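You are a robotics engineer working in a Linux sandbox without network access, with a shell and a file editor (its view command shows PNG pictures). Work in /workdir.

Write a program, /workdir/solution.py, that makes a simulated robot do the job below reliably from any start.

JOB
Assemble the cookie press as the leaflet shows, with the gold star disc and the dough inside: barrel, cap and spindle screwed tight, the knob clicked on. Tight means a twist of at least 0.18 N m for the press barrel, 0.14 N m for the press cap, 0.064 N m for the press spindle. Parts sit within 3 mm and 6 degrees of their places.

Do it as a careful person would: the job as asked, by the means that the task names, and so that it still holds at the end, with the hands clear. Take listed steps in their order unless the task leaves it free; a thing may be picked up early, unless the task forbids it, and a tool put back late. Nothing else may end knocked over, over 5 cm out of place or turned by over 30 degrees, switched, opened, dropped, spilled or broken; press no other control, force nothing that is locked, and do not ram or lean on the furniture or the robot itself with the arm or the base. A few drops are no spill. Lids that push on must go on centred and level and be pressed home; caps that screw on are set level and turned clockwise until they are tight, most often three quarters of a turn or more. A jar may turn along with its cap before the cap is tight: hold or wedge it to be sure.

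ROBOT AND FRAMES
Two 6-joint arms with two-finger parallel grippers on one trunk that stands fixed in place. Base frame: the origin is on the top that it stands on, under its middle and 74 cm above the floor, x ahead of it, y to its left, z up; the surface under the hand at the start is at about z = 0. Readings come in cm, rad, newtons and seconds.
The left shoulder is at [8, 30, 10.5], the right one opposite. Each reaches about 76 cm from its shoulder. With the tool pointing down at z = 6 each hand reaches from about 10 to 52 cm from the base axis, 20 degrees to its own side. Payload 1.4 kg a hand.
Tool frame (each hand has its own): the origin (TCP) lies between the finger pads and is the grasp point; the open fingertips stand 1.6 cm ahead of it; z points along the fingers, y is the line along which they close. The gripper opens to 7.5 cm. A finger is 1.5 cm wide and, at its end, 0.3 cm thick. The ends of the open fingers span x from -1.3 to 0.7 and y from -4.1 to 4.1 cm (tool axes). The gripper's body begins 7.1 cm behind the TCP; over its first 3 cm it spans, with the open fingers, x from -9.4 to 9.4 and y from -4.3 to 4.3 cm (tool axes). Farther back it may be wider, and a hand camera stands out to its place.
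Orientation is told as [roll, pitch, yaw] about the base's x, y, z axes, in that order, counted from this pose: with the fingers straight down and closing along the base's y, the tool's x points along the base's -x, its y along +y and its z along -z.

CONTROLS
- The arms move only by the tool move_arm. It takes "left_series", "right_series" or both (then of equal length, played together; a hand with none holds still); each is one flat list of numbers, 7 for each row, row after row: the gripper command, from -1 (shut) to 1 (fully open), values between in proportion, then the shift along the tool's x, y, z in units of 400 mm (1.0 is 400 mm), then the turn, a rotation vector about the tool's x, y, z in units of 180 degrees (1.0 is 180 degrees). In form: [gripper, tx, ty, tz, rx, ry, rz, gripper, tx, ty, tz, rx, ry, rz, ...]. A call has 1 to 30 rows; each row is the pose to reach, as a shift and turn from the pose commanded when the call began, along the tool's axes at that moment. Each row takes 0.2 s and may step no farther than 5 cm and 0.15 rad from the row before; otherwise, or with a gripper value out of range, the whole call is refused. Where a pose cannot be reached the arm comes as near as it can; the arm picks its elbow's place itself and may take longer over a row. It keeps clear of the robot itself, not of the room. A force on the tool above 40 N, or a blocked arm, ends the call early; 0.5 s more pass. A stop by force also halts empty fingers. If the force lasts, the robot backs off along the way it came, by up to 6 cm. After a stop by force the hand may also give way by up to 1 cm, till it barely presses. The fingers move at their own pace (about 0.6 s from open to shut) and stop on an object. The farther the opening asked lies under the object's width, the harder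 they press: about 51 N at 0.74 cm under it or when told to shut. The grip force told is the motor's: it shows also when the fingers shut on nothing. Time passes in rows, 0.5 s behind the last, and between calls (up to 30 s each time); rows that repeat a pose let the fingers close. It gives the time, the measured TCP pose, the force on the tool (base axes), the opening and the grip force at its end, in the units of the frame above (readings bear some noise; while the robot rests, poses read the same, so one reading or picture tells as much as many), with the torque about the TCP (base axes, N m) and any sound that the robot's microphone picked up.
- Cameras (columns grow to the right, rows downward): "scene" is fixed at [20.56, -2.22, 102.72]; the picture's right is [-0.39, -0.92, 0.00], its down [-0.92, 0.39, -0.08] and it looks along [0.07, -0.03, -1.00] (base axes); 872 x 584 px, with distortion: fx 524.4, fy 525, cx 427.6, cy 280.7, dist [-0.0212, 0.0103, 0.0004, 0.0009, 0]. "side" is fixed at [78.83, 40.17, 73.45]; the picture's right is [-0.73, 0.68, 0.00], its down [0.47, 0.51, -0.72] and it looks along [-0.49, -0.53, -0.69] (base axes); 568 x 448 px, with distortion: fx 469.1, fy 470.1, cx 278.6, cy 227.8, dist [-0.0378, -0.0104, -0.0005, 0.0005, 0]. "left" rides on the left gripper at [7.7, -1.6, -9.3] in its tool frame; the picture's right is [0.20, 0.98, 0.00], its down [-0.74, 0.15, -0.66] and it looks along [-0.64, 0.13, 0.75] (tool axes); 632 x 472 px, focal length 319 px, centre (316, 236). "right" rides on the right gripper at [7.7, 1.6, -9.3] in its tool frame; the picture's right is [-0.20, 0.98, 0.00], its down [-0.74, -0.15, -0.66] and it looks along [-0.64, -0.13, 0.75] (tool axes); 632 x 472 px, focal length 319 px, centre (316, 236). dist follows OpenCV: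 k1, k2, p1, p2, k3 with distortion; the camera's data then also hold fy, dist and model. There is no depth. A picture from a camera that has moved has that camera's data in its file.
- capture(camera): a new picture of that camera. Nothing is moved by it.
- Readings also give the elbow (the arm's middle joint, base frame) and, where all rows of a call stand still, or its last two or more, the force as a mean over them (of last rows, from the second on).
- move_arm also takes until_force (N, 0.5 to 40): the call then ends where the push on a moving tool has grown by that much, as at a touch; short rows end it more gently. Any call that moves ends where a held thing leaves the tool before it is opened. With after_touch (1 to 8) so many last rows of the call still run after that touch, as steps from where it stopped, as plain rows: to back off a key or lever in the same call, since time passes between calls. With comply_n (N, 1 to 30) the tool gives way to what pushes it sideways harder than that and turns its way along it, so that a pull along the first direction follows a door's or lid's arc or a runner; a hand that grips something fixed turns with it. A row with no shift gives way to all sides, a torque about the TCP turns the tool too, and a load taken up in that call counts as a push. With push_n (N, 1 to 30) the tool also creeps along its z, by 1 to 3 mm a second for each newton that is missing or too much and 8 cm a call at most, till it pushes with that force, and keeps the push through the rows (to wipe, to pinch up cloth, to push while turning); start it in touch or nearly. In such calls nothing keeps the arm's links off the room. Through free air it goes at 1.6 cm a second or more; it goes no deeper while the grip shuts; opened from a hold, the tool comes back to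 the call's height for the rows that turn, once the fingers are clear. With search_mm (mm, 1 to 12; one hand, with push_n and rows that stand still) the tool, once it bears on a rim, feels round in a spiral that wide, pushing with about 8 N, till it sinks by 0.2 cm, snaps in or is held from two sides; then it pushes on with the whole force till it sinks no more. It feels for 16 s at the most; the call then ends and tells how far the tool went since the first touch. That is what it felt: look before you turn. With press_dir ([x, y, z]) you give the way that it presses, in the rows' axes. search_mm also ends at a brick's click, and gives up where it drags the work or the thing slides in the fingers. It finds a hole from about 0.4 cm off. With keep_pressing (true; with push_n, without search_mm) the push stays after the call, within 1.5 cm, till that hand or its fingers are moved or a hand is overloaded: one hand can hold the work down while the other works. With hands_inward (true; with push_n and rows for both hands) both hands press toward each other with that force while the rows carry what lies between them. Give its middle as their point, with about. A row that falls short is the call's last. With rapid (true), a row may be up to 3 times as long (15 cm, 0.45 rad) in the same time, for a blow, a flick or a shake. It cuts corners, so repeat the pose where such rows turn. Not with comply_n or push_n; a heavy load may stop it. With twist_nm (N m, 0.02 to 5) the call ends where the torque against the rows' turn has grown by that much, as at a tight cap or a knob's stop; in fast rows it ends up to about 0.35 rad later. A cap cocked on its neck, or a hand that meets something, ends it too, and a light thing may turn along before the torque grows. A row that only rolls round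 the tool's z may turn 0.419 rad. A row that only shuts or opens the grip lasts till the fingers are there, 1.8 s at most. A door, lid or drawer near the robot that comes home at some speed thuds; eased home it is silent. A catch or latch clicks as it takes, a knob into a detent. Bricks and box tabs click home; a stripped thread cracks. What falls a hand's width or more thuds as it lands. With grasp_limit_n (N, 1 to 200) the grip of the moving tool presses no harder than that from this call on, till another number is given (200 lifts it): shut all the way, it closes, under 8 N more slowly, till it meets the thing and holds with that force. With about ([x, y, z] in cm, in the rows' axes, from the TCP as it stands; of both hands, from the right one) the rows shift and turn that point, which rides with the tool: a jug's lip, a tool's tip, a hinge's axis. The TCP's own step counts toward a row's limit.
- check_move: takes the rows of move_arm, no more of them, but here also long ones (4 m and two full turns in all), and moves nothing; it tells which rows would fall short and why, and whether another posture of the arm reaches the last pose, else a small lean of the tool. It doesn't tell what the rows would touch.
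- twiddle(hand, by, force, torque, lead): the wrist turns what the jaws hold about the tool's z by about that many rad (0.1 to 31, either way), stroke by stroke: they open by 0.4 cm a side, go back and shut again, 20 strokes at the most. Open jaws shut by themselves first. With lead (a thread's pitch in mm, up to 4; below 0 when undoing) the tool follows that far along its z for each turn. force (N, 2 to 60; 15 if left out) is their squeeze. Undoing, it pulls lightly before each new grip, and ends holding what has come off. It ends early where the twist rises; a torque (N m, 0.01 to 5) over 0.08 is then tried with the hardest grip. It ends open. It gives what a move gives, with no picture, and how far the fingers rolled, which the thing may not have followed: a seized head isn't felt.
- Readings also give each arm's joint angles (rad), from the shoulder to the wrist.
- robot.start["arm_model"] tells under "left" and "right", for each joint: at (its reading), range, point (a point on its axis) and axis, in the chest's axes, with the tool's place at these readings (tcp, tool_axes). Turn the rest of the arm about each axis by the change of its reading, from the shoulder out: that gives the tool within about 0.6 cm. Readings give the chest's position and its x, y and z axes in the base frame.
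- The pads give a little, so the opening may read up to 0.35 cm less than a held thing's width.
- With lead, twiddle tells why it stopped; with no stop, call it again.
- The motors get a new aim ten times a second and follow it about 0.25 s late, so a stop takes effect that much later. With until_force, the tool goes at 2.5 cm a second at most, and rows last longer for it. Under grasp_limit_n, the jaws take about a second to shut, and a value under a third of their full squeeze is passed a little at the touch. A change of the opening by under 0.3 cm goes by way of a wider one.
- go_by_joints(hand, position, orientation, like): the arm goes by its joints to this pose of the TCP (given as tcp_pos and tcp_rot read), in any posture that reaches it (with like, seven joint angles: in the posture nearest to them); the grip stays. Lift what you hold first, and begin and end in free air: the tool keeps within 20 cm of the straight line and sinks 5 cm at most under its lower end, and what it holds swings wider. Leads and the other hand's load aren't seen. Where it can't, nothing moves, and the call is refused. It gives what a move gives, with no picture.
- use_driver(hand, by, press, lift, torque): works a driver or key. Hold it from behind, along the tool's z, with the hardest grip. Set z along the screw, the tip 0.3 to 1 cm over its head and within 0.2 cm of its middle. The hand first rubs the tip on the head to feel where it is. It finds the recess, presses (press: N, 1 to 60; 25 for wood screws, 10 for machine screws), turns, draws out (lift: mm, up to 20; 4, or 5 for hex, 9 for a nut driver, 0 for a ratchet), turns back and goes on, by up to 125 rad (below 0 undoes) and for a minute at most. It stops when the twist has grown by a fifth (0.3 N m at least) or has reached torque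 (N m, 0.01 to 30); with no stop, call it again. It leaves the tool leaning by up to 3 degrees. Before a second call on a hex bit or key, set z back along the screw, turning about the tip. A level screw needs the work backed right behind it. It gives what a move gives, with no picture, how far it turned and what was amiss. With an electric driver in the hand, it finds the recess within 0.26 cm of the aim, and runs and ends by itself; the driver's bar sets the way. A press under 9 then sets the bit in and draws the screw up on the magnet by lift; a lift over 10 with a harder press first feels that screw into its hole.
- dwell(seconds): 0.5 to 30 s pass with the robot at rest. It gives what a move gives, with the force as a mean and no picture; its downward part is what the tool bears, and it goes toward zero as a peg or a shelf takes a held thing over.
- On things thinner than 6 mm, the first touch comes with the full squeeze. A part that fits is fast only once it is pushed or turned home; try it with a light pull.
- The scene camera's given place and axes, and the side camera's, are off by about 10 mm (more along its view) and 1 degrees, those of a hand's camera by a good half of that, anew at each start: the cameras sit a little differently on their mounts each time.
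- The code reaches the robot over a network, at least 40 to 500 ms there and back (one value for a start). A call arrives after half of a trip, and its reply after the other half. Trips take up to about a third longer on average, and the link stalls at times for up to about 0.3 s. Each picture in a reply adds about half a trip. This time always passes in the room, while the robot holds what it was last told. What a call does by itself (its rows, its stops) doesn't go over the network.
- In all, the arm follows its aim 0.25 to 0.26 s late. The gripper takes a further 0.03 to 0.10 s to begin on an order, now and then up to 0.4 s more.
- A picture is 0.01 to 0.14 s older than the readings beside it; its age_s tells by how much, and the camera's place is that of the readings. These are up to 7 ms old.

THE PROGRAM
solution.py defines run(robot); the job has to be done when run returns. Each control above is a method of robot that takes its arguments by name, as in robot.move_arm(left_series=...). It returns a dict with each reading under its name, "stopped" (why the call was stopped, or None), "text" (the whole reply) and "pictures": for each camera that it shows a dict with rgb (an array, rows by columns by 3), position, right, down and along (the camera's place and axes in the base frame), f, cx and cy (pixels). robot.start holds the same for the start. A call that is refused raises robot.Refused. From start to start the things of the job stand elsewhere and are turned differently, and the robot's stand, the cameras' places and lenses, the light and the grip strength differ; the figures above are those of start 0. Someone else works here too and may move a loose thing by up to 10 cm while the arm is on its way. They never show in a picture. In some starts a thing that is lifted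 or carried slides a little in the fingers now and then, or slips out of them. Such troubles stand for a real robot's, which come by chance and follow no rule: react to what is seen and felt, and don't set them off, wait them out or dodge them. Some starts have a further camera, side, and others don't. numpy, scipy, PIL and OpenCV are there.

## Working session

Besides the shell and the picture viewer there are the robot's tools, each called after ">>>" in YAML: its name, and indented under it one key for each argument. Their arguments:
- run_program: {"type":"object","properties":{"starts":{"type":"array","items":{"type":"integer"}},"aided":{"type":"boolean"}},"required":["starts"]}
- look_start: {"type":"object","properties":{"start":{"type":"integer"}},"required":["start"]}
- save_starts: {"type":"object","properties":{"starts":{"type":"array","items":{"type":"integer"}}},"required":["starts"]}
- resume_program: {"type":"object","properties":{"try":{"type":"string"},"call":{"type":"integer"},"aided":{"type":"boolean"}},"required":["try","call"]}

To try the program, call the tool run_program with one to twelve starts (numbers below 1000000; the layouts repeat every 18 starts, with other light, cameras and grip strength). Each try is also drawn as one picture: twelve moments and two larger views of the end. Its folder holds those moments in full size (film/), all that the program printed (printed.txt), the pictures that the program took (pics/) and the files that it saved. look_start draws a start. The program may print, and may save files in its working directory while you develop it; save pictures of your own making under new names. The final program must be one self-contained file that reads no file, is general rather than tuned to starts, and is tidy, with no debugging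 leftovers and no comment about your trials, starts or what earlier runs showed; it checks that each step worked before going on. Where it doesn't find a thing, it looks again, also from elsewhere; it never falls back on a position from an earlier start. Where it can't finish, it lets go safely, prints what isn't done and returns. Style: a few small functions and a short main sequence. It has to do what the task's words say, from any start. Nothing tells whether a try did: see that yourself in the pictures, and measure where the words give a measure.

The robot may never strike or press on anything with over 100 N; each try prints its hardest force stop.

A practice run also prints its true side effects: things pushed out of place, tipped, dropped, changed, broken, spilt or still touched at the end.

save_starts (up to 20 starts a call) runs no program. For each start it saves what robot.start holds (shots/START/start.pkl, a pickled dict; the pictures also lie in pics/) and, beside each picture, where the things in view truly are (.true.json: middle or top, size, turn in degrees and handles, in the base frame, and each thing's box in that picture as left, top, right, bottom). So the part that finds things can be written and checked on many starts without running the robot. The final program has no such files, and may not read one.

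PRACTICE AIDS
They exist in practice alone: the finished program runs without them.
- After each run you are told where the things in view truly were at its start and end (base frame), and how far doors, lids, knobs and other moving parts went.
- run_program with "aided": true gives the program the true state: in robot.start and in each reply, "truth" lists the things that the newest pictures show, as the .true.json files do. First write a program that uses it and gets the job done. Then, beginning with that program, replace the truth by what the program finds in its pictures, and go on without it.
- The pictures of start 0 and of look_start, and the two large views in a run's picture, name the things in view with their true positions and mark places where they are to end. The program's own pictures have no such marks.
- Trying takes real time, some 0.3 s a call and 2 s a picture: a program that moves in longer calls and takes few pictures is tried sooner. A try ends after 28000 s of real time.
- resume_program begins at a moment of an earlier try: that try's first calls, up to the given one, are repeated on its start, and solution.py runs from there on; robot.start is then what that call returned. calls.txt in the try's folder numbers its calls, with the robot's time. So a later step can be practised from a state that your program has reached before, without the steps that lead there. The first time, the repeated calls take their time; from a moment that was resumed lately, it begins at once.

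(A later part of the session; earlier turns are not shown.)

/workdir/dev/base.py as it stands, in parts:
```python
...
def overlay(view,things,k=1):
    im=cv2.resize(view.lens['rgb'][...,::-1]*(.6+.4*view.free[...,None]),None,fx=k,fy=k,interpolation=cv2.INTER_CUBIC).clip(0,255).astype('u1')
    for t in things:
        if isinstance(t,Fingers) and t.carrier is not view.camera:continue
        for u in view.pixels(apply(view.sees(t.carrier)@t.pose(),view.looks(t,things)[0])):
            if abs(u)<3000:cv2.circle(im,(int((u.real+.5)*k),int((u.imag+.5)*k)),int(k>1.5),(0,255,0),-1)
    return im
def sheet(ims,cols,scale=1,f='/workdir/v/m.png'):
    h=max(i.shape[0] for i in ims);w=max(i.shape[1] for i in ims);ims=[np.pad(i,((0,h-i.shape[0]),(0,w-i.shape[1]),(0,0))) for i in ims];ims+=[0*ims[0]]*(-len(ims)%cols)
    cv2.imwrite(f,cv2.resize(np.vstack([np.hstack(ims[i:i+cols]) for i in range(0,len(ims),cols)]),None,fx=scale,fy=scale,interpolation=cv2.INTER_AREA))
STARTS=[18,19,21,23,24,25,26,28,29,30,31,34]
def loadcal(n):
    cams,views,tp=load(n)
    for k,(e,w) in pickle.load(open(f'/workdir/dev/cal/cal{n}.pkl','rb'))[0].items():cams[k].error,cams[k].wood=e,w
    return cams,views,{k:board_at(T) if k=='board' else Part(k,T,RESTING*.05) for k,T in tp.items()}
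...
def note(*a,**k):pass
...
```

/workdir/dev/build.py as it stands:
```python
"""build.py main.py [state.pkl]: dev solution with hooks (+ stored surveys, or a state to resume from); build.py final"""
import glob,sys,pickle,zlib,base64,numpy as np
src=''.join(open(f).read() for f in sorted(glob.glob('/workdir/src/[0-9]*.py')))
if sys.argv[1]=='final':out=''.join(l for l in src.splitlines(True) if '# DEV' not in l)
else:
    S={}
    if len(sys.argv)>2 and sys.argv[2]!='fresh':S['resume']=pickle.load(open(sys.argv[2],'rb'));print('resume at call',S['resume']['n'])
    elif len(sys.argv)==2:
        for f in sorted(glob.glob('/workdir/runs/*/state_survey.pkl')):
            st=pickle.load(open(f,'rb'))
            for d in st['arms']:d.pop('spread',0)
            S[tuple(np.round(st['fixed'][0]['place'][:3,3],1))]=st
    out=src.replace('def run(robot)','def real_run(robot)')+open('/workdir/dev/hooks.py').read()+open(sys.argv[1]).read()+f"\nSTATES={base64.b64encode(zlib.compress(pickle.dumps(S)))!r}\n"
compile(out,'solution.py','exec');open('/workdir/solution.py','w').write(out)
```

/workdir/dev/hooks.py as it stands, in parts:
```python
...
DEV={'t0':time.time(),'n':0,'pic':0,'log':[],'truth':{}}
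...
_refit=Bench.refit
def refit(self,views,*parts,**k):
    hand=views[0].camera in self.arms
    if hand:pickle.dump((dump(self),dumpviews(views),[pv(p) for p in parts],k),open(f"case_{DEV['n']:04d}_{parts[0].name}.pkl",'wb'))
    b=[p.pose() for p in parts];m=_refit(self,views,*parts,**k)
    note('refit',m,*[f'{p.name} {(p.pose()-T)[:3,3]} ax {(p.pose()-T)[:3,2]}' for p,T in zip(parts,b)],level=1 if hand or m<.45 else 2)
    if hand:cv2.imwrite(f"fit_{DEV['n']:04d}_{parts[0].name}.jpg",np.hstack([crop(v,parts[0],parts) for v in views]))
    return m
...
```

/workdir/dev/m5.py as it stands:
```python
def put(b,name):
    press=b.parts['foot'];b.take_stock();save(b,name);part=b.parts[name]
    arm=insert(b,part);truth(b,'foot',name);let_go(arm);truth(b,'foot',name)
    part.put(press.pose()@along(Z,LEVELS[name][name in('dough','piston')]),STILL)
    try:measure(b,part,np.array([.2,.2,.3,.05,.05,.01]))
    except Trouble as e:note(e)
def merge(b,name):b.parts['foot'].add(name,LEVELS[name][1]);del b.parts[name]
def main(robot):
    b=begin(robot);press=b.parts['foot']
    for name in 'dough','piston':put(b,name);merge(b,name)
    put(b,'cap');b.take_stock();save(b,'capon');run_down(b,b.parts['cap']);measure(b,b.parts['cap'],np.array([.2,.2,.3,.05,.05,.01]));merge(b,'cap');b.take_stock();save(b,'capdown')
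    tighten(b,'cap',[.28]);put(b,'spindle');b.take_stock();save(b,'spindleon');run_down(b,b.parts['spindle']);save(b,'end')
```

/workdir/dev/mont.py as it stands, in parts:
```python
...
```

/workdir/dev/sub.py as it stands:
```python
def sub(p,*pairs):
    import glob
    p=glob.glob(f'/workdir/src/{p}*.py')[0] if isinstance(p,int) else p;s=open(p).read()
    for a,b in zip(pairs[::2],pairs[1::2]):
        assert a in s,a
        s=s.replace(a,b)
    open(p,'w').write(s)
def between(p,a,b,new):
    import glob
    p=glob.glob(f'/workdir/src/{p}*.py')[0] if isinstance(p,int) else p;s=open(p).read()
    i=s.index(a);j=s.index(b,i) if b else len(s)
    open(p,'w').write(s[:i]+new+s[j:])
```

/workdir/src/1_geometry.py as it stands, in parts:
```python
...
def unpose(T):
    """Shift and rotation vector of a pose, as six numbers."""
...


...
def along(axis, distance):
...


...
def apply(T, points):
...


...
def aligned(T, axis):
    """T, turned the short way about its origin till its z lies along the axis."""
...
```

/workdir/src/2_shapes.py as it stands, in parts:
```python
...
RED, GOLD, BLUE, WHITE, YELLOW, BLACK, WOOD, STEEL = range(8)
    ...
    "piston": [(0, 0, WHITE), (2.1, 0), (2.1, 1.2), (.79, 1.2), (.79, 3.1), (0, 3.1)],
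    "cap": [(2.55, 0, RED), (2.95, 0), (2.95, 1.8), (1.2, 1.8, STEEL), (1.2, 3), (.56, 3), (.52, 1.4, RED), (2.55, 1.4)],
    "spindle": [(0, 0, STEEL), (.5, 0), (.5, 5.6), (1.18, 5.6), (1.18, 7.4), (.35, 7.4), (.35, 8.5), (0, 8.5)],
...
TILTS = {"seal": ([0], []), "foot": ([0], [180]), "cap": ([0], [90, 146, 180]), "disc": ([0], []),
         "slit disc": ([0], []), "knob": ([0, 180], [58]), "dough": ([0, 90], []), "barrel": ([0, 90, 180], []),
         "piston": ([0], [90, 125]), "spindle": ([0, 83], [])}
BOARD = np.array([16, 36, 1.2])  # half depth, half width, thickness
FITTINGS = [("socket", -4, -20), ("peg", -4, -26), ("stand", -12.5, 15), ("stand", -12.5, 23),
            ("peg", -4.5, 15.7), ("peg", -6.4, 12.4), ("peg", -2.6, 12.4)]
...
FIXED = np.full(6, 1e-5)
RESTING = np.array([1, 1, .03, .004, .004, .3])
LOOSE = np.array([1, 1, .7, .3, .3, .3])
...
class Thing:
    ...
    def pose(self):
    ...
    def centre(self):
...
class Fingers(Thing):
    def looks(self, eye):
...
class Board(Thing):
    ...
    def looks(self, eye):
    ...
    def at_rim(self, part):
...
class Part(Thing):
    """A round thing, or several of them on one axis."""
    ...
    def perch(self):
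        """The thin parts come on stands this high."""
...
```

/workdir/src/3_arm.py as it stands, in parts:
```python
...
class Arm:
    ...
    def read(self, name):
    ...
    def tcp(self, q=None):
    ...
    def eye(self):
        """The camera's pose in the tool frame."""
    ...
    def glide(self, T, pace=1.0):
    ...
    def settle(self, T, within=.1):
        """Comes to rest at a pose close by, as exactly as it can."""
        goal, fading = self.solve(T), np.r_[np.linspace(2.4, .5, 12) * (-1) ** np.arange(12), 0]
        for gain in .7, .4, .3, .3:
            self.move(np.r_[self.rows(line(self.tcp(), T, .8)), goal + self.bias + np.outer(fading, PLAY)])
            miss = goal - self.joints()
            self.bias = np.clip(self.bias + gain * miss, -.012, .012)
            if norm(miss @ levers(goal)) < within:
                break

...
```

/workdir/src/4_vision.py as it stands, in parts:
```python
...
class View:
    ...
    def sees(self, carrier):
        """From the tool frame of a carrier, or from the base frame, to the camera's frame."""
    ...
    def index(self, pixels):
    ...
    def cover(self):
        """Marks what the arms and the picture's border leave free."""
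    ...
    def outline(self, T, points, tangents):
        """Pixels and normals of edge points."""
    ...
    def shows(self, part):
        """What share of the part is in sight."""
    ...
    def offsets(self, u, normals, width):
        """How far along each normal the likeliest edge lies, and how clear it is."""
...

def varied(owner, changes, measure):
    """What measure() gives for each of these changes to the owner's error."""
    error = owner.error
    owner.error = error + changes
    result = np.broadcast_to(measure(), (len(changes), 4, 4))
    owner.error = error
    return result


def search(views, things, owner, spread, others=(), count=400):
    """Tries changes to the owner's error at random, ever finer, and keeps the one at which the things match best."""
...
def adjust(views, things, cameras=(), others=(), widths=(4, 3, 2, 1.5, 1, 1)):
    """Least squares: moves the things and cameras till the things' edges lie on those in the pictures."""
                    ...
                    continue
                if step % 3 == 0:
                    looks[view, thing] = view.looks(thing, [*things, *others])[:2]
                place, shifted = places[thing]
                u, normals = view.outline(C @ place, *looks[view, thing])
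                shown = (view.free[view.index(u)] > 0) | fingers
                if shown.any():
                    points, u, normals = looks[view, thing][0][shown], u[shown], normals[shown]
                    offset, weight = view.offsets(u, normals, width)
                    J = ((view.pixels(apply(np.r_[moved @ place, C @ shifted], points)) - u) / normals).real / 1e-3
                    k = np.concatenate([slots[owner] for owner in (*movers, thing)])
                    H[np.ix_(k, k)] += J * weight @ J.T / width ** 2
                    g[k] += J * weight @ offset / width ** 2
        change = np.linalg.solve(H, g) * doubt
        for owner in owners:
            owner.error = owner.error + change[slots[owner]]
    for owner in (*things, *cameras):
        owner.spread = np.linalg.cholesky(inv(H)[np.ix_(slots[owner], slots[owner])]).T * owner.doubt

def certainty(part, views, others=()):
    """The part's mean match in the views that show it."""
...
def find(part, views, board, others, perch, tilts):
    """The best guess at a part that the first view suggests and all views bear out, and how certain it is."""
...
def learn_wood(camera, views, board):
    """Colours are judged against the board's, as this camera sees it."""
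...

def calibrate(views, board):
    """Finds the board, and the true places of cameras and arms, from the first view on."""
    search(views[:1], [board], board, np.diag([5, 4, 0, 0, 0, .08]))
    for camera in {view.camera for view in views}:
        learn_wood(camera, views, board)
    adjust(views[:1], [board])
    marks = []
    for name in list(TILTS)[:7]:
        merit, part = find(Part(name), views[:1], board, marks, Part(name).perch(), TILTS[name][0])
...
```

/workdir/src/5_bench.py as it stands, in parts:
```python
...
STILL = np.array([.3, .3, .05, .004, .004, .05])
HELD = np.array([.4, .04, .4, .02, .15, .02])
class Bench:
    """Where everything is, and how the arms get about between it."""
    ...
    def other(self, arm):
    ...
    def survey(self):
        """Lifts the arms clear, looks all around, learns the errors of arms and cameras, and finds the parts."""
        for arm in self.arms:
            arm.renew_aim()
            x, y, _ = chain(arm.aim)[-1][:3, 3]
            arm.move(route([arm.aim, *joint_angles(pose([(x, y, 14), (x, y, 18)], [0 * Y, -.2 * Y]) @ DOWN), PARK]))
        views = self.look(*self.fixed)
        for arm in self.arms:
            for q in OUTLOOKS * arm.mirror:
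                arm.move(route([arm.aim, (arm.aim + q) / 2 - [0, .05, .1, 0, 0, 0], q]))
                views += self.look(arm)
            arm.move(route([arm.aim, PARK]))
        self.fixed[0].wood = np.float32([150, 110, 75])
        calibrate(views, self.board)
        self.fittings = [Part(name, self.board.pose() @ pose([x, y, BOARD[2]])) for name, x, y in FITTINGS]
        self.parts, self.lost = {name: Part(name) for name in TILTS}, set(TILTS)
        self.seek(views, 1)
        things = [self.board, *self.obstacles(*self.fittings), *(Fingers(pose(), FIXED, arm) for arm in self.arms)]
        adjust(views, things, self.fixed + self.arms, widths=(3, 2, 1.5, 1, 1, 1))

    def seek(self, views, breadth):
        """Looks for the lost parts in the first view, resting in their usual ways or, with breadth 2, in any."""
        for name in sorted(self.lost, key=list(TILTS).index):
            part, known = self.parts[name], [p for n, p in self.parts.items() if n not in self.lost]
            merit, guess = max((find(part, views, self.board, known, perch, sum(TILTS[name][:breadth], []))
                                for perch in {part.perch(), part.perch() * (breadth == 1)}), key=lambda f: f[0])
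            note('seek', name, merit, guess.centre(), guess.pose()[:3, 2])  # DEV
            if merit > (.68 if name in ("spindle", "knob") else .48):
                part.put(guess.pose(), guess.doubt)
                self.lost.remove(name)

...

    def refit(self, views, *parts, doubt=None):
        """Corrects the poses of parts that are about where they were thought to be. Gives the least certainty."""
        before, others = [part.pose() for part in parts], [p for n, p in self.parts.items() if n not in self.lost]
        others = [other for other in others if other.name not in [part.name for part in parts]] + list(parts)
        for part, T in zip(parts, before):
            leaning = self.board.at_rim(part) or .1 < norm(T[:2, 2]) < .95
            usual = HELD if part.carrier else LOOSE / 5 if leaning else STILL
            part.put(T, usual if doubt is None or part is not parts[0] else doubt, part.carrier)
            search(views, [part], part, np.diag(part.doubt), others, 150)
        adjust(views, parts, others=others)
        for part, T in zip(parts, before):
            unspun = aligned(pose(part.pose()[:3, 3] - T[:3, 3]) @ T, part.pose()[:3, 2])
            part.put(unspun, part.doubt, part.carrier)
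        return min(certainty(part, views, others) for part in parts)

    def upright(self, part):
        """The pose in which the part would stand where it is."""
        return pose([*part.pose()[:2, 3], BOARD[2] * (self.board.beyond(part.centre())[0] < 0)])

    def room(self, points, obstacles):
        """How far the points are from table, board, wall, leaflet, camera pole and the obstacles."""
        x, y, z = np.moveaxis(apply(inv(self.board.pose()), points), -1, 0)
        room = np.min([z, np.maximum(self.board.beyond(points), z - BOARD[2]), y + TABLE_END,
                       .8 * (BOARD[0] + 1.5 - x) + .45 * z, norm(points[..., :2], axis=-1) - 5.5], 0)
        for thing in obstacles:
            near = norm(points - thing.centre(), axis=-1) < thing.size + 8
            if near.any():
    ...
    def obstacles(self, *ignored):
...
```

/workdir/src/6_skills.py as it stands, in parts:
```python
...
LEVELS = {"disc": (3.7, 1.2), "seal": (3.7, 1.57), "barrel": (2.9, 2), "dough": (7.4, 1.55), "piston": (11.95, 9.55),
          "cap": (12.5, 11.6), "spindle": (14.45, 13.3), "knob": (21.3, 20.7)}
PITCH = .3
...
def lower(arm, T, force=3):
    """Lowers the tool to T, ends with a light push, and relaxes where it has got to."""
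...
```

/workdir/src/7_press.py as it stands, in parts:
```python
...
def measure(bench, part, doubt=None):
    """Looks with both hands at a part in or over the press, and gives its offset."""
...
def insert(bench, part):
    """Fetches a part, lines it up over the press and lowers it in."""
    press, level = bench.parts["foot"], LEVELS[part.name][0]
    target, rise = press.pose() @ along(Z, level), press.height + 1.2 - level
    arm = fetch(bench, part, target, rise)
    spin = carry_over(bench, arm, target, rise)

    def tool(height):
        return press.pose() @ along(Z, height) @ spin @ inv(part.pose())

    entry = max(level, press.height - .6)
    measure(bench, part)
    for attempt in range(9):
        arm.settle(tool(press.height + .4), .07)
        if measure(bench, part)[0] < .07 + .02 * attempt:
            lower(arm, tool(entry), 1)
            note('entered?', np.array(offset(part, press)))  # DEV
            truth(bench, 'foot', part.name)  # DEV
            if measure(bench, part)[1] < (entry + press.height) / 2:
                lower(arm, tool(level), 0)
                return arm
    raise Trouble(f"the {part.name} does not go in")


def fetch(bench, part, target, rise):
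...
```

View /workdir/v/m.png

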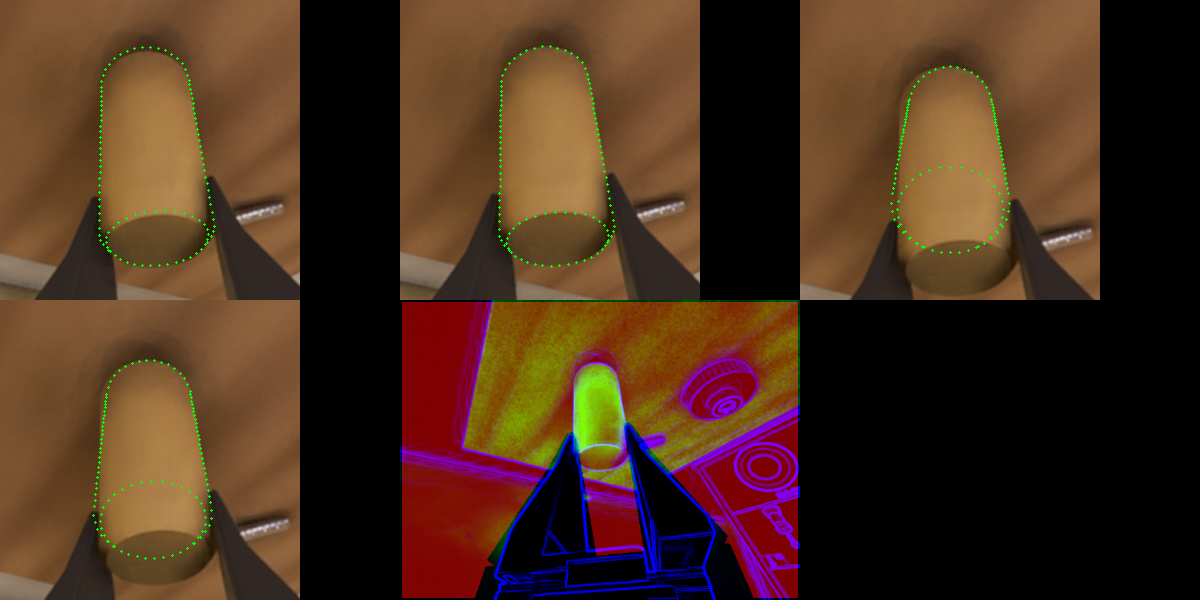

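```bash
cd /workdir && python3 - <<'EOF'
exec(open('dev/sub.py').read())
sub(4,'''

def varied(owner''','''
    def agreement(self, thing, others=()):
        """What share of the thing's edges in sight lie right on edges in the picture."""
        u, normals = self.outline(self.sees(thing.carrier) @ thing.pose(), *self.looks(thing, others)[:2])
        shown = self.free[self.index(u)] > 0
        return self.offsets(u[shown], normals[shown], 1.5)[1].sum() / (shown.sum() + 5) if shown.any() else 0


def varied(owner''')
between(5,'    def refit(','    def upright','''    def refit(self, views, *parts, doubt=None):
        """Corrects the poses of parts that are about where they were thought to be. Gives the least certainty."""
        before, others = [part.pose() for part in parts], [p for n, p in self.parts.items() if n not in self.lost]
        others = [other for other in others if other.name not in [part.name for part in parts]] + list(parts)
        fits = []
        for breadth in 0, .5, 1:
            for view in views:
                view.error = np.zeros(6)
            for part, T in zip(parts, before):
                leaning = self.board.at_rim(part) or .1 < norm(T[:2, 2]) < .95
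                usual = HELD if part.carrier else LOOSE / 5 if leaning else STILL
                part.put(T, usual if doubt is None or part is not parts[0] else doubt, part.carrier)
                if breadth:
                    search(views, [part], part, np.diag(breadth * part.doubt), others, 150)
            adjust(views, parts, others=others)
            fits.append((np.mean([view.agreement(part, others) for view in views for part in parts]) - .02 * breadth,
                         min(certainty(part, views, others) for part in parts), [part.pose() for part in parts]))
            if fits[-1][0] > .7:
                break
        note('fits', np.array([fit[:2] for fit in fits]).ravel(), level=1 + (views[0].camera in self.fixed))  # DEV
        _, merit, after = max(fits, key=lambda fit: fit[0] + fit[1] / 2)
        for part, T, S in zip(parts, before, after):
            part.put(aligned(pose(S[:3, 3] - T[:3, 3]) @ T, S[:3, 2]), part.doubt, part.carrier)
        return merit

''')
EOF
python3 dev/build.py dev/m5.py runs/027_start18/state_dough.pkl
cat > dev/t12.py <<'EOF'
from base import *
import base
n=int(sys.argv[1]);cams,views,th=loadcal(n);ref={v:inv(v.sees(None)) for v in views}
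for c in cams.values():c.error=c.error*0;c.wood=np.array([150,110,75],'f4')
board=Board();_a=base.adjust
def adj(vs,things,cameras=(),**k):
    _a(vs,things,cameras,**k)
    if len(cameras)>1:
        G=th['board'].pose()@inv(board.pose());v=vs[-1];print(views.index(v),unpose(inv(ref[v])@G@inv(v.sees(None)))*[1,1,1,57,57,57],norm(v.error/v.doubt).round(1),np.array([v.agreement(t) for t in things if not isinstance(t,Fingers)]));adj.things=things
base.adjust=adj;calibrate(views,board);G=th['board'].pose()@inv(board.pose())
print([(t.name,(apply(G,t.centre())[0]-th[t.name].centre()).round(1).tolist()) for t in adj.things if isinstance(t,Part)])
for v in views:print('  ',unpose(inv(ref[v])@G@inv(v.sees(None)))*[1,1,1,57,57,57],norm(v.error/v.doubt).round(1),np.array([v.agreement(t) for t in adj.things if not isinstance(t,Fingers)]))
sheet([overlay(v,adj.things) for v in views[2:]],4,.6,f'/workdir/v/cal{n}.png')
EOF
export OMP_NUM_THREADS=1; (for n in 29 30 24; do python3 dev/t12.py $n; done > /tmp/t12.txt 2>&1 &)
```

```text
resume at call 336
```

>>> resume_program:
  try: "027_start18"
  call: 336
  aided: true

```text
start 18: the program ran to its end; ended at 1067 s after 207 calls; force stops 0; side effects: press cap is still touched; picture: runs/029_start18/film.png
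truly, at the start (base frame, cm): press foot ring middle [22.1, -13.2, 1.7], turned -160.0 degrees; star disc middle [30.5, 13.2, 2.8], turned -90.0 degrees; sealing ring middle [38.5, 11.7, 2.8], turned -90.0 degrees; dough roll middle [36.0, -18.3, 5.2], turned 89.0 degrees; press piston middle [47.1, -3.3, 2.8], turned -122.0 degrees; press barrel middle [46.6, 6.0, 6.7], turned -138.0 degrees; press cap middle [47.3, -13.4, 2.7], turned -4.0 degrees; press spindle middle [46.3, -25.1, 2.1], turned -44.0 degrees; press knob middle [32.6, -3.3, 2.6], turned 131.0 degrees; slit disc middle [30.5, 21.2, 2.8], turned -90.0 degrees; cookie press board middle [43.0, -1.8, 2.1], turned -90.0 degrees; leaflet middle [71.0, -4.3, 13.3], turned -91.0 degrees
truly, at the end (base frame, cm): press foot ring middle [15.6, -7.6, 1.7], turned 67.0 degrees; press piston middle [15.6, -7.5, 11.2], turned -100.0 degrees; press barrel middle [15.6, -7.5, 7.5], turned 91.0 degrees; press cap middle [15.5, -7.5, 14.2], turned 16.0 degrees; press spindle middle [46.3, -25.1, 2.1], turned -44.0 degrees; press knob middle [32.6, -3.3, 2.6], turned 131.0 degrees; slit disc middle [30.5, 21.2, 2.8], turned -90.0 degrees; cookie press board middle [43.0, -1.8, 2.1], turned -90.0 degrees
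^^^
  File "solution.py", line 1355, in main
    put(b,'cap');b.take_stock();save(b,'capon');run_down(b,b.parts['cap']);measure(b,b.parts['cap'],np.array([.2,.2,.3,.05,.05,.01]));merge(b,'cap');b.take_stock();save(b,'capdown')
    ~~~^^^^^^^^^
  File "solution.py", line 1347, in put
    arm=insert(b,part);truth(b,'foot',name);let_go(arm);truth(b,'foot',name)
  File "solution.py", line 1163, in insert
    raise Trouble(f"the {part.name} does not go in")
<run_path>.Trouble: the cap does not go in

took 585 calls 543
```

```bash
cd /workdir && grep -v '^  \[' runs/029_start18/notes.txt | grep -v refit | cut -c1-160 | head -90; python3 dev/mont.py 3 .75 $(ls runs/029_start18/fit_*.jpg | sed -n '3p;5,6p;9,12p;15,19p')
```

```text
[342 9s] SAVED dough
[342 11s] close_on dough right 1.64 lean 15.00 h 7.10 [ 34.79 -18.21   5.19]
[346 19s] fits [0.63 1.02 0.62 1.02 0.61 1.02]
[350 34s]  width 3.61 miss [-0.04 -0.05 -0.02] bias [-1.31 -1.02 -3.22 -0.28  0.3  -1.56]
[353 39s] fits [0.75 0.9 ]
[359 65s] fits [0.46 0.58 0.63 1.02 0.52 0.85]
[359 65s] measure [ 0.35 14.06  0.02]
[364 81s] fits [0.6  0.88 0.54 0.8  0.53 0.81]
[364 81s] measure [ 0.05 13.45  0.  ]
[366 86s] entered? [ 0.21 12.25  0.02]
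[367 87s] TRUE foot [15.8, -5.5, 1.7] t0 y67; dough [15.6, -5.6, 16.1] t1 y174;
[370 91s] fits [0.63 0.89 0.62 0.89 0.61 0.89]
[370 91s] measure [ 0.2  12.21  0.01]
[373 99s] TRUE foot [15.8, -5.5, 1.7] t0 y67; dough [15.7, -5.5, 11.3] t0 y174;
[376 102s] TRUE foot [16.0, -5.8, 1.7] t0 y67; dough [16.1, -6.0, 5.6] t0 y173;
[379 105s] fits [0.32 0.05 0.43 0.22 0.42 0.22]
[379 105s] I don't see the dough at the press
[388 119s] SAVED piston
[388 123s] close_on piston right 1.43 lean 15.00 h 2.55 [46.05 -3.21  2.8 ]
[392 129s] fits [0.61 1.13 0.6  1.12 0.59 1.12]
[398 140s]  width 1.52 miss [-0.15  0.02  0.29] bias [ 1.38 -0.46 -0.95 -1.61 -2.68 -0.87]
[401 143s] fits [0.47 0.9  0.45 0.9  0.44 0.88]
[406 157s] fits [0.52 0.83 0.51 0.84 0.5  0.85]
[406 157s] measure [ 0.22 14.27  0.01]
[413 181s] fits [0.52 0.64 0.51 0.56 0.52 0.54]
[413 181s] measure [ 0.15 13.28  0.01]
[418 196s] fits [0.53 0.64 0.51 0.57 0.5  0.6 ]
[418 196s] measure [ 0.03 13.4   0.01]
[420 205s] entered? [ 0.01 12.26  0.  ]
[421 206s] TRUE foot [16.0, -5.8, 1.7] t0 y67; piston [16.0, -5.8, 13.7] t3 y-99;
[424 211s] fits [0.56 0.51 0.58 0.57 0.57 0.57]
[424 211s] measure [ 0.15 12.14  0.09]
[426 222s] TRUE foot [16.0, -5.8, 1.7] t0 y67; piston [15.9, -5.8, 13.6] t3 y-100;
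[429 227s] TRUE foot [16.0, -5.8, 1.7] t0 y67; piston [16.0, -5.8, 11.1] t0 y-100;
[432 230s] fits [0.66 0.77 0.65 0.77 0.64 0.77]
[432 230s] measure [0.05 9.63 0.02]
[441 252s] SAVED cap
[441 255s] close_on cap right 1.88 lean 15.00 h 2.50 [ 46.18 -13.35   2.71]
[445 263s] fits [0.56 1.19 0.55 1.19 0.54 1.19]
[451 293s]  width 2.28 miss [-0.03  0.01 -0.16] bias [ 2.29  4.19 -0.26  0.61  1.21 -0.92]
[454 298s] fits [0.44 0.87 0.43 0.87 0.42 0.87]
[459 317s] fits [0.62 1.15 0.61 1.12 0.6  1.15]
[459 318s] measure [ 0.37 14.03  0.02]
[466 346s] fits [0.64 1.19 0.63 1.21 0.62 1.2 ]
[466 346s] measure [ 0.15 13.45  0.  ]
[471 364s] fits [0.63 1.2  0.62 1.22 0.61 1.21]
[471 364s] measure [ 0.06 13.41  0.  ]
[473 376s] entered? [ 0.03 12.77  0.  ]
[474 377s] TRUE foot [16.0, -5.9, 1.7] t0 y67; cap [16.0, -5.8, 14.2] t0 y17;
[477 383s] fits [0.65 1.19 0.64 1.2  0.63 1.19]
[477 383s] measure [ 0.04 12.8   0.01]
[481 397s] fits [0.57 0.98 0.64 1.18 0.63 1.18]
[481 397s] measure [ 0.36 13.35  0.01]
[486 413s] fits [0.63 1.19 0.62 1.18 0.61 1.18]
[486 413s] measure [ 0.1  13.38  0.  ]
[488 422s] entered? [ 0.07 12.78  0.  ]
[489 423s] TRUE foot [15.9, -6.3, 1.7] t0 y67; cap [15.9, -6.2, 14.2] t0 y17;
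[492 429s] fits [0.64 1.18 0.63 1.17 0.62 1.18]
[492 429s] measure [ 0.04 12.8   0.01]
[499 456s] fits [0.53 0.95 0.63 1.16 0.62 1.18]
[499 456s] measure [ 0.44 13.32  0.01]
[506 477s] fits [0.63 1.2  0.62 1.18 0.61 1.21]
[506 477s] measure [ 0.13 13.39  0.  ]
[508 484s] entered? [ 0.02 12.79  0.  ]
[509 485s] TRUE foot [15.8, -6.8, 1.7] t0 y67; cap [15.8, -6.8, 14.2] t0 y16;
[512 490s] fits [0.65 1.18 0.64 1.18 0.63 1.18]
[512 491s] measure [ 0.04 12.8   0.01]
[519 513s] fits [0.43 0.59 0.61 1.17 0.6  1.14]
[519 513s] measure [ 0.58 13.39  0.  ]
[524 526s] fits [0.64 1.21 0.63 1.2  0.62 1.17]
[524 527s] measure [ 0.03 13.44  0.  ]
[526 536s] entered? [ 0.07 12.77  0.01]
[527 538s] TRUE foot [15.6, -7.4, 1.7] t0 y67; cap [15.6, -7.4, 14.2] t0 y16;
[530 543s] fits [0.66 1.21 0.65 1.21 0.64 1.21]
[530 543s] measure [ 0.03 12.8   0.01]
[537 571s] fits [0.63 1.19 0.62 1.2  0.61 1.17]
[537 571s] measure [ 0.07 13.31  0.  ]
[539 579s] entered? [ 0.08 12.81  0.01]
[540 580s] TRUE foot [15.6, -7.6, 1.7] t0 y67; cap [15.5, -7.5, 14.2] t0 y16;
[543 585s] fits [0.64 1.17 0.63 1.17 0.62 1.18]
[543 585s] measure [ 0.04 12.8   0.01]
[543 585s] Traceback (most recent call last):
  File "solution.py", line 1342, in run
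    try:main(robot)
        ~~~~^^^^^^^
  File "solution.py", line 1355, in main
    put(b,'cap');b.take_stock();save(b,'capon');run_down(b,b.parts['cap']);measure(b,b.parts['cap'],np.array([.2,.2,.3,.05,.05,.01]));merge(b,'cap');b.take_stoc
    ~~~^^^^^^^^^
  File "solution.py", line 1347, in put
    arm=insert(b,part);truth(b,'foot',name);let_go(arm);truth(b,'foot',name)
```

View /workdir/v/m.png

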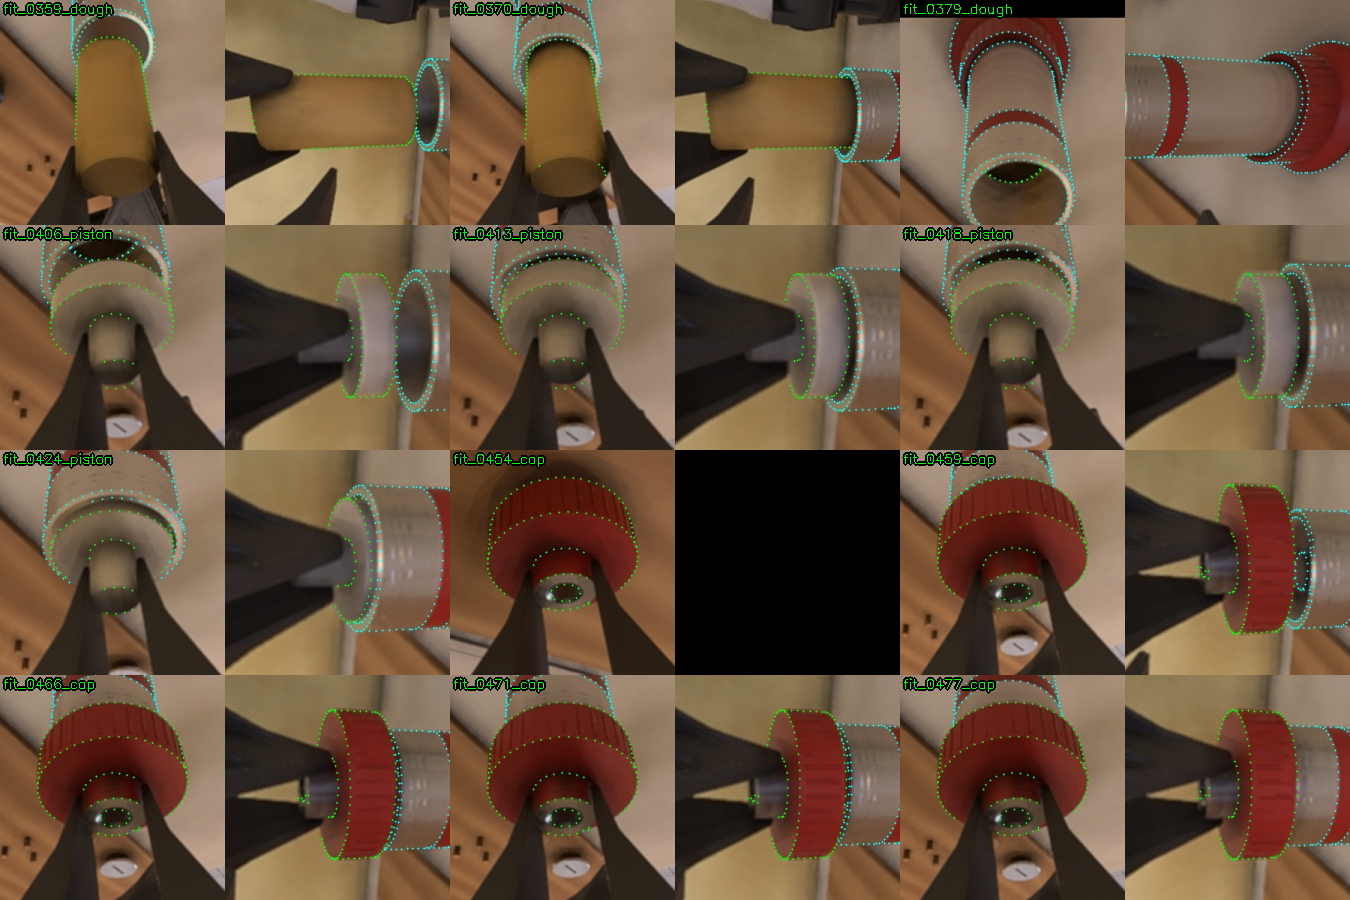

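```bash
cd /workdir && python3 - <<'EOF'
import cv2,glob,numpy as np
ims=[]
for f in sorted(glob.glob('runs/021_start18/pics/*scene.png'))[::2][:8]+sorted(glob.glob('runs/029_start18/pics/*side.png'))[-3:]:
    if 'side' in f:n=int(f.split('/')[-1][:3]);f=f.replace(f'{n}_side',f'{n-1}_scene')
    im=cv2.imread(f);ims.append(cv2.resize(im[275:345,415:485],(280,280),interpolation=cv2.INTER_CUBIC))
ims+=[0*ims[0]]*(-len(ims)%4)
cv2.imwrite('v/m.png',np.vstack([np.hstack(ims[i:i+4]) for i in range(0,len(ims),4)]))
EOF
cut -c1-130 /tmp/t12.txt | grep -v '^   '; grep "^\[(" /tmp/t12.txt
```

```text
1 [-0.72 -0.62 -1.82 -0.29  0.03 -0.02] 0.0 [0.7  0.62 0.25 0.66 0.78 0.72 0.62]
9 [ 0.14  0.87 -1.3   0.46 -0.63 -0.22] 0.0 [0.4  0.65 0.19 0.58 0.51 0.57 0.55]
13 [-0.31  0.22 -0.07  0.14  0.   -0.12] 0.1 [0.59 0.71 0.13 0.56 0.62 0.72 0.56]
10 [-0.42  0.6  -0.31  0.76  0.41 -0.25] 1.8 [0.52 0.77 0.2  0.71 0.58 0.66 0.39]
17 [-0.13  1.36 -0.84  1.25  0.37 -0.54] 1.2 [0.39 0.72 0.25 0.59 0.33 0.46 0.63]
2 [ 0.16  0.79 -0.03  1.09 -0.21 -0.19] 0.6 [0.45 0.78 0.41 0.71 0.49 0.58 0.57]
5 [ 0.12  0.65 -0.2   0.76 -0.32  0.93] 1.5 [0.33 0.63 0.18 0.49 0.48 0.49 0.46]
7 [-0.67 -0.17 -0.63 -0.79  0.82  0.71] 1.8 [0.55 0.59 0.53 0.   0.65 0.63 0.  ]
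8 [-0.91 -0.02 -0.46 -0.42  1.04  1.21] 2.5 [0.46 0.53 0.35 0.   0.7  0.61 0.  ]
6 [-0.75  0.25 -0.22  0.61  0.6   1.02] 3.4 [0.36 0.72 0.16 0.   0.61 0.59 0.  ]
16 [ 0.73 -0.35 -0.79 -0.92 -0.75 -1.05] 0.8 [0.47 0.54 0.48 0.65 0.57 0.   0.41]
3 [ 0.71 -0.05 -0.25 -0.07 -0.96 -0.6 ] 3.5 [0.52 0.   0.24 0.63 0.   0.   0.42]
4 [ 0.72  0.07 -0.51  0.57 -1.32  0.2 ] 4.6 [0.62 0.28 0.45 0.37 0.   0.   0.44]
14 [ 0.31 -0.24 -0.78 -0.13  0.11 -1.17] 2.1 [0.66 0.52 0.11 0.57 0.48 0.   0.5 ]
15 [ 0.08 -0.62 -0.7  -1.22 -0.15 -0.28] 4.6 [0.52 0.   0.52 0.51 0.64 0.58 0.18]
12 [-0.74  0.85 -0.12  1.14  1.52 -0.48] 2.5 [0.45 0.64 0.   0.   0.8  0.63 0.  ]
11 [-0.94  0.54  0.24  0.55  1.38  0.24] 1.3 [0.4  0.71 0.   0.   0.74 0.   0.  ]
[('seal', [0.1, 0.3, -0.0]), ('foot', [-0.2, 0.2, 1.0]), ('cap', [0.2, -0.0, 0.1]), ('disc', [0.0, 0.3, 0.0]), ('slit disc', [0.0,
1 [-0.27  0.57  0.71  0.32 -0.02  0.07] 0.0 [0.62 0.71 0.62 0.78 0.66 0.41 0.69]
17 [-0.42 -0.01  0.2  -0.36 -0.06  0.35] 0.0 [0.58 0.82 0.59 0.79 0.54 0.24 0.63]
13 [-0.27  0.13  0.45  0.14  0.03  0.04] 0.4 [0.68 0.81 0.53 0.8  0.66 0.29 0.8 ]
2 [-0.56 -0.16  0.15 -0.15  0.16  0.06] 0.0 [0.53 0.78 0.65 0.75 0.59 0.28 0.65]
7 [ 0.33 -0.4  -0.05 -0.34 -0.16  0.17] 0.6 [0.44 0.74 0.65 0.   0.65 0.31 0.8 ]
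9 [-0.19 -0.13 -0.19 -0.46  0.18 -0.26] 0.5 [0.55 0.68 0.73 0.78 0.34 0.26 0.  ]
5 [-0.11 -0.19 -0.12 -0.12  0.02  0.04] 0.8 [0.72 0.63 0.7  0.78 0.22 0.36 0.  ]
16 [ 0.13  0.22  0.26 -0.02 -0.17  0.12] 0.4 [0.79 0.6  0.78 0.82 0.   0.31 0.86]
10 [-0.26 -0.08 -0.01 -0.1   0.22 -0.03] 2.0 [0.56 0.79 0.72 0.77 0.57 0.16 0.  ]
3 [-0.09  0.23 -0.06  0.15  0.16  0.02] 0.7 [0.63 0.   0.63 0.72 0.   0.26 0.73]
12 [-0.03 -0.15  0.03 -0.01  0.18  0.06] 0.9 [0.6  0.75 0.   0.73 0.62 0.35 0.  ]
4 [-0.06 -0.02  0.02  0.07  0.   -0.17] 0.9 [0.76 0.   0.73 0.72 0.   0.23 0.77]
15 [ 0.    0.07  0.05  0.29  0.19 -0.06] 2.8 [0.66 0.68 0.69 0.69 0.49 0.35 0.66]
6 [ 0.05  0.01 -0.19  0.04  0.01 -0.04] 3.3 [0.45 0.62 0.58 0.5  0.   0.23 0.  ]
8 [-0.   -0.31 -0.38 -0.52  0.45 -0.71] 6.2 [0.47 0.46 0.24 0.   0.5  0.25 0.  ]
14 [-0.07 -0.12  0.04  0.04  0.1  -0.18] 2.3 [0.62 0.54 0.74 0.79 0.   0.23 0.6 ]
11 [ 0.02 -0.1   0.02 -0.04  0.02  0.04] 1.1 [0.41 0.75 0.34 0.53 0.6  0.37 0.  ]
[('seal', [0.0, -0.0, 0.0]), ('foot', [-0.0, -0.1, 0.0]), ('cap', [0.0, -0.1, 0.0]), ('disc', [-0.0, -0.0, -0.0]), ('slit disc', [
1 [ 0.24  0.64  0.09  0.38 -0.14 -0.05] 0.0 [0.79 0.71 0.63 0.62]
7 [ 0.32 -0.09  0.12  0.18 -0.72 -0.05] 0.0 [0.78 0.74 0.59 0.63]
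8 [ 0.12 -0.24 -0.13 -0.44 -0.04  0.07] 0.6 [0.85 0.77 0.6  0.55]
9 [-0.45 -0.01  1.1   0.11  0.94  0.2 ] 0.9 [0.42 0.68 0.42 0.63]
10 [-0.34  0.69  0.54  0.84  1.47 -1.82] 0.0 [0.31 0.39 0.4  0.29]
17 [-0.7   0.04  0.25  0.05  0.96  0.46] 0.3 [0.35 0.7  0.5  0.33]
2 [-0.09  0.01  0.11  0.04 -0.01  0.09] 1.0 [0.59 0.83 0.55 0.07]
13 [-0.19  0.22  0.15  0.5   0.43  0.29] 1.0 [0.46 0.71 0.38 0.66]
6 [ 0.   -0.4  -0.01 -0.27  0.   -0.17] 1.5 [0.5  0.74 0.64 0.6 ]
15 [ 0.28 -0.11 -0.1  -0.07 -0.09 -0.18] 0.7 [0.72 0.67 0.63 0.59]
12 [-0.14 -0.32 -0.02 -0.24  0.23  0.13] 0.7 [0.71 0.78 0.79 0.62]
11 [ 0.05 -0.18 -0.15 -0.22 -0.17 -0.13] 1.0 [0.48 0.74 0.66 0.  ]
5 [-0.58  0.37 -0.02  0.15  0.18 -0.45] 2.0 [0.21 0.49 0.32 0.21]
14 [ 0.14  0.19  0.18  0.97 -0.36 -0.14] 2.6 [0.31 0.61 0.44 0.  ]
16 [ 0.54  0.05  0.26  0.66 -0.21  0.72] 7.8 [0.21 0.23 0.12 0.  ]
3 [ 0.02  0.23 -0.01  0.39  1.01  0.45] 2.9 [0.2 0.  0.  0. ]
4 [ 0.35  0.37  0.14 -0.03  0.79  0.01] 3.9 [0.05 0.   0.   0.  ]
[('seal', [0.1, -0.1, 0.0]), ('disc', [0.0, -0.1, -0.0]), ('slit disc', [0.0, -0.0, -0.0])]
[('seal', [0.1, 0.3, -0.0]), ('foot', [-0.2, 0.2, 1.0]), ('cap', [0.2, -0.0, 0.1]), ('disc', [0.0, 0.3, 0.0]), ('slit disc', [0.0, 0.4, 0.0]), ('dough', [0.2, 0.1, 0.0])]
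[('seal', [0.0, -0.0, 0.0]), ('foot', [-0.0, -0.1, 0.0]), ('cap', [0.0, -0.1, 0.0]), ('disc', [-0.0, -0.0, -0.0]), ('slit disc', [7.1, -16.8, -0.0]), ('knob', [-0.0, -0.2, 0.0])]
[('seal', [0.1, -0.1, 0.0]), ('disc', [0.0, -0.1, -0.0]), ('slit disc', [0.0, -0.0, -0.0])]
```

View /workdir/v/m.png

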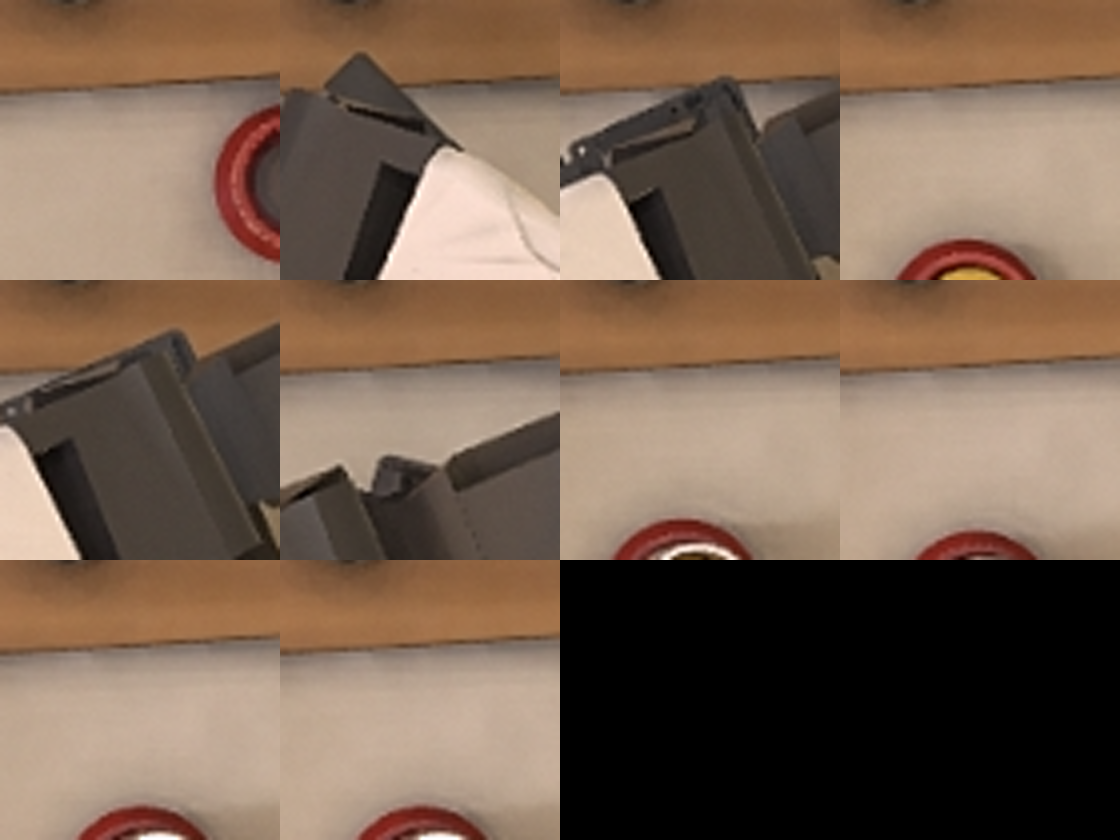

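```bash
cd /workdir && python3 - <<'EOF'
exec(open('dev/sub.py').read())
sub(2,'(1.2, 1.8, STEEL), (1.2, 3), (.56, 3)','(1.2, 1.8), (1.2, 3, STEEL), (.56, 3)')
sub(4,'''                    offset, weight = view.offsets(u, normals, width)
''','''                    offset, weight = view.offsets(u, normals, width)
                    weight *= min(2 * weight.mean(), 1) ** 2
''')
between(4,'def calibrate(',None,'''def landmarks(views, board):
    """Finds the board in the first view, and the parts that this view alone shows plainly."""
    search(views[:1], [board], board, np.diag([5, 4, 0, 0, 0, .08]))
    for camera in {view.camera for view in views}:
        learn_wood(camera, views, board)
    adjust(views[:1], [board])
    marks = []
    for name in list(TILTS)[:7]:
        merit, part = find(Part(name), views[:1], board, marks, Part(name).perch(), TILTS[name][0])
        marks += [part] * int(merit > .7)
    return marks


def calibrate(views, board, marks):
    """Finds the true places of cameras and arms, taking in one view after the other. Gives the views that fit."""
    for mark in marks:
        mark.put(mark.pose(), LOOSE * [2, 2, 1, 1, 1, 1] if board.at_rim(mark) else RESTING * [2, 2, 9, 1, 1, 1])
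    things, cameras, used = [board, *marks], [views[0].camera], views[:1]
    for view in sorted(views[1:], key=lambda view: -sum(map(view.shows, marks))):
        camera, view.error = view.camera, np.zeros(6)
        new = camera not in cameras
        cameras += [camera] * new
        if isinstance(camera, Arm):
            if new:
                things.append(Fingers(pose(), FIXED, camera))
                own, camera.error = [v for v in views if v.camera is camera][:3], 0 * camera.error
                search(own, things[-1:], camera, np.diag(camera.doubt)[18:])
                adjust(own, things[-1:], [camera])
            swung = varied(camera, camera.spread, lambda: inv(view.sees(None)))
            spread = unpose(camera.eye() @ view.sees(None) @ swung @ inv(camera.eye()))
            view.cover()
            search([view], [board, *marks], view, np.r_[spread, np.eye(3, 6) * (1 if new else .1)])
        else:
            search([view], [board, *marks], camera, np.diag(camera.doubt))
        used.append(view)
        adjust(used, things, cameras, widths=(4, 2.5, 1.5))
        if norm(view.error / view.doubt) > 6:
            used.pop()
            adjust(used, things, cameras, widths=(4, 2.5, 1.5))
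    for view in used:
        view.cover()
    return used
''')
sub(5,'''        self.fixed[0].wood = np.float32([150, 110, 75])
''','''        self.learn(views)

    def learn(self, views):
        """Finds the errors of arms and cameras, and the parts. Each helps with the other, so it is done twice."""
        self.fixed[0].wood = np.float32([150, 110, 75])
''')
between(5,'        calibrate(views, self.board)','    def seek','''        marks = landmarks(views, self.board)
        for _ in range(2):
            used = calibrate(views, self.board, marks)
            self.parts, self.lost = {name: Part(name) for name in TILTS}, set(TILTS)
            self.seek(used, 1)
            marks = self.obstacles()
            things = [self.board, *marks, *(Fingers(pose(), FIXED, arm) for arm in self.arms)]
            adjust(used, things, self.fixed + self.arms, widths=(3, 2, 1.5, 1, 1, 1))
            note('learned', len(used), np.array([np.mean([v.agreement(t, things) for t in marks if v.shows(t) > .9] + [v.agreement(self.board, things)]) for v in used]))  # DEV
        self.fittings = [Part(name, self.board.pose() @ pose([x, y, BOARD[2]])) for name, x, y in FITTINGS]

''')
sub(5,'"""Lifts the arms clear, looks all around, learns the errors of arms and cameras, and finds the parts."""','"""Lifts the arms clear and looks all around."""')
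sub(6,'"cap": (12.5, 11.6)','"cap": (12.78, 11.6)')
sub(3,'for gain in .7, .4, .3, .3:','for gain in .7, .4, .3:')
sub(7,'''        arm.settle(tool(press.height + .4), .07)
        if measure(bench, part)[0] < .07 + .02 * attempt:''','''        arm.settle(tool(press.height + .4), .08)
        if measure(bench, part)[0] < .08 + .03 * attempt:''','''            if measure(bench, part)[1] < (entry + press.height) / 2:
                lower(arm, tool(level), 0)
                return arm
''','''            if measure(bench, part)[1] < (entry + press.height) / 2:
                if level < entry:
                    lower(arm, tool(level), 0)
                return arm
            arm.glide(along(Z, .8) @ arm.tcp(), .2)
''')
EOF
cat > dev/t11.py <<'EOF'
from base import *
import base
from multiprocessing import Pool
def one(n):
    cams,views,th=loadcal(n);t0=time.time();ref=[inv(v.sees(None)) for v in views];Q=np.array([[.9,.3,0,.2,0,0],[1,.3,0,-.3,0,1.5]]);rt=[cams[s].tcp(Q*cams[s].mirror) for s in('right','left')]
    for c in cams.values():c.error=c.error*0
    b=Bench.__new__(Bench);b.board=Board();b.arms=[cams['right'],cams['left']];b.fixed=[cams[c] for c in('scene','side') if c in cams];b.parts,b.fittings,b.lost={},[],set();out=[];M={}
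    def note(*a,**k):
        if a[0]=='seek':M[a[1]]=a[2]
        if a[0]=='learned':
            G=th['board'].pose()@inv(b.board.pose());d=np.array([unpose(inv(r)@G@inv(v.sees(None))) for r,v in zip(ref,views)])
            o=f"{n} {time.time()-t0:.0f}s views {a[1]}/{len(views)} agree {a[2].min():.2f} {a[2].mean():.2f} cam {norm(d[2:,:3],axis=1).max():.2f} {57*norm(d[2:,3:],axis=1).max():.2f} ve {max(norm(v.error/v.doubt) for v in views):.1f} tcp {np.array([norm((G@cams[s].tcp(Q*cams[s].mirror)-r)[:,:3,3],axis=1).max() for s,r in zip(('right','left'),rt)])} lost {b.lost or ''}"
            for k,p in b.parts.items():
                e=norm(apply(G,p.centre())-th[k].centre());tl=abs(np.arccos(p.pose()[2,2].clip(-1,1))-np.arccos(th[k].pose()[2,2].clip(-1,1)))*57
                if e>.25 or tl>3 or M[k]<.65:o+=f' {k} m{M[k]:.2f} e{e:.2f} t{tl:.0f}'
            out.append(o)
    base.note=note;b.learn(views);print('\n'.join(out),flush=True)
with Pool(2) as p:p.map(one,[int(x) for x in sys.argv[1:]] or STARTS,1)
EOF
export OMP_NUM_THREADS=1 OPENBLAS_NUM_THREADS=1; (python3 dev/t11.py 29 24 30 34 18 19 21 23 25 26 28 31 > /tmp/t11.txt 2>&1 &)
sed -i "/for name in 'dough','piston'/d" dev/m5.py; python3 dev/build.py dev/m5.py runs/029_start18/state_cap.pkl
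```

```text
resume at call 441
```

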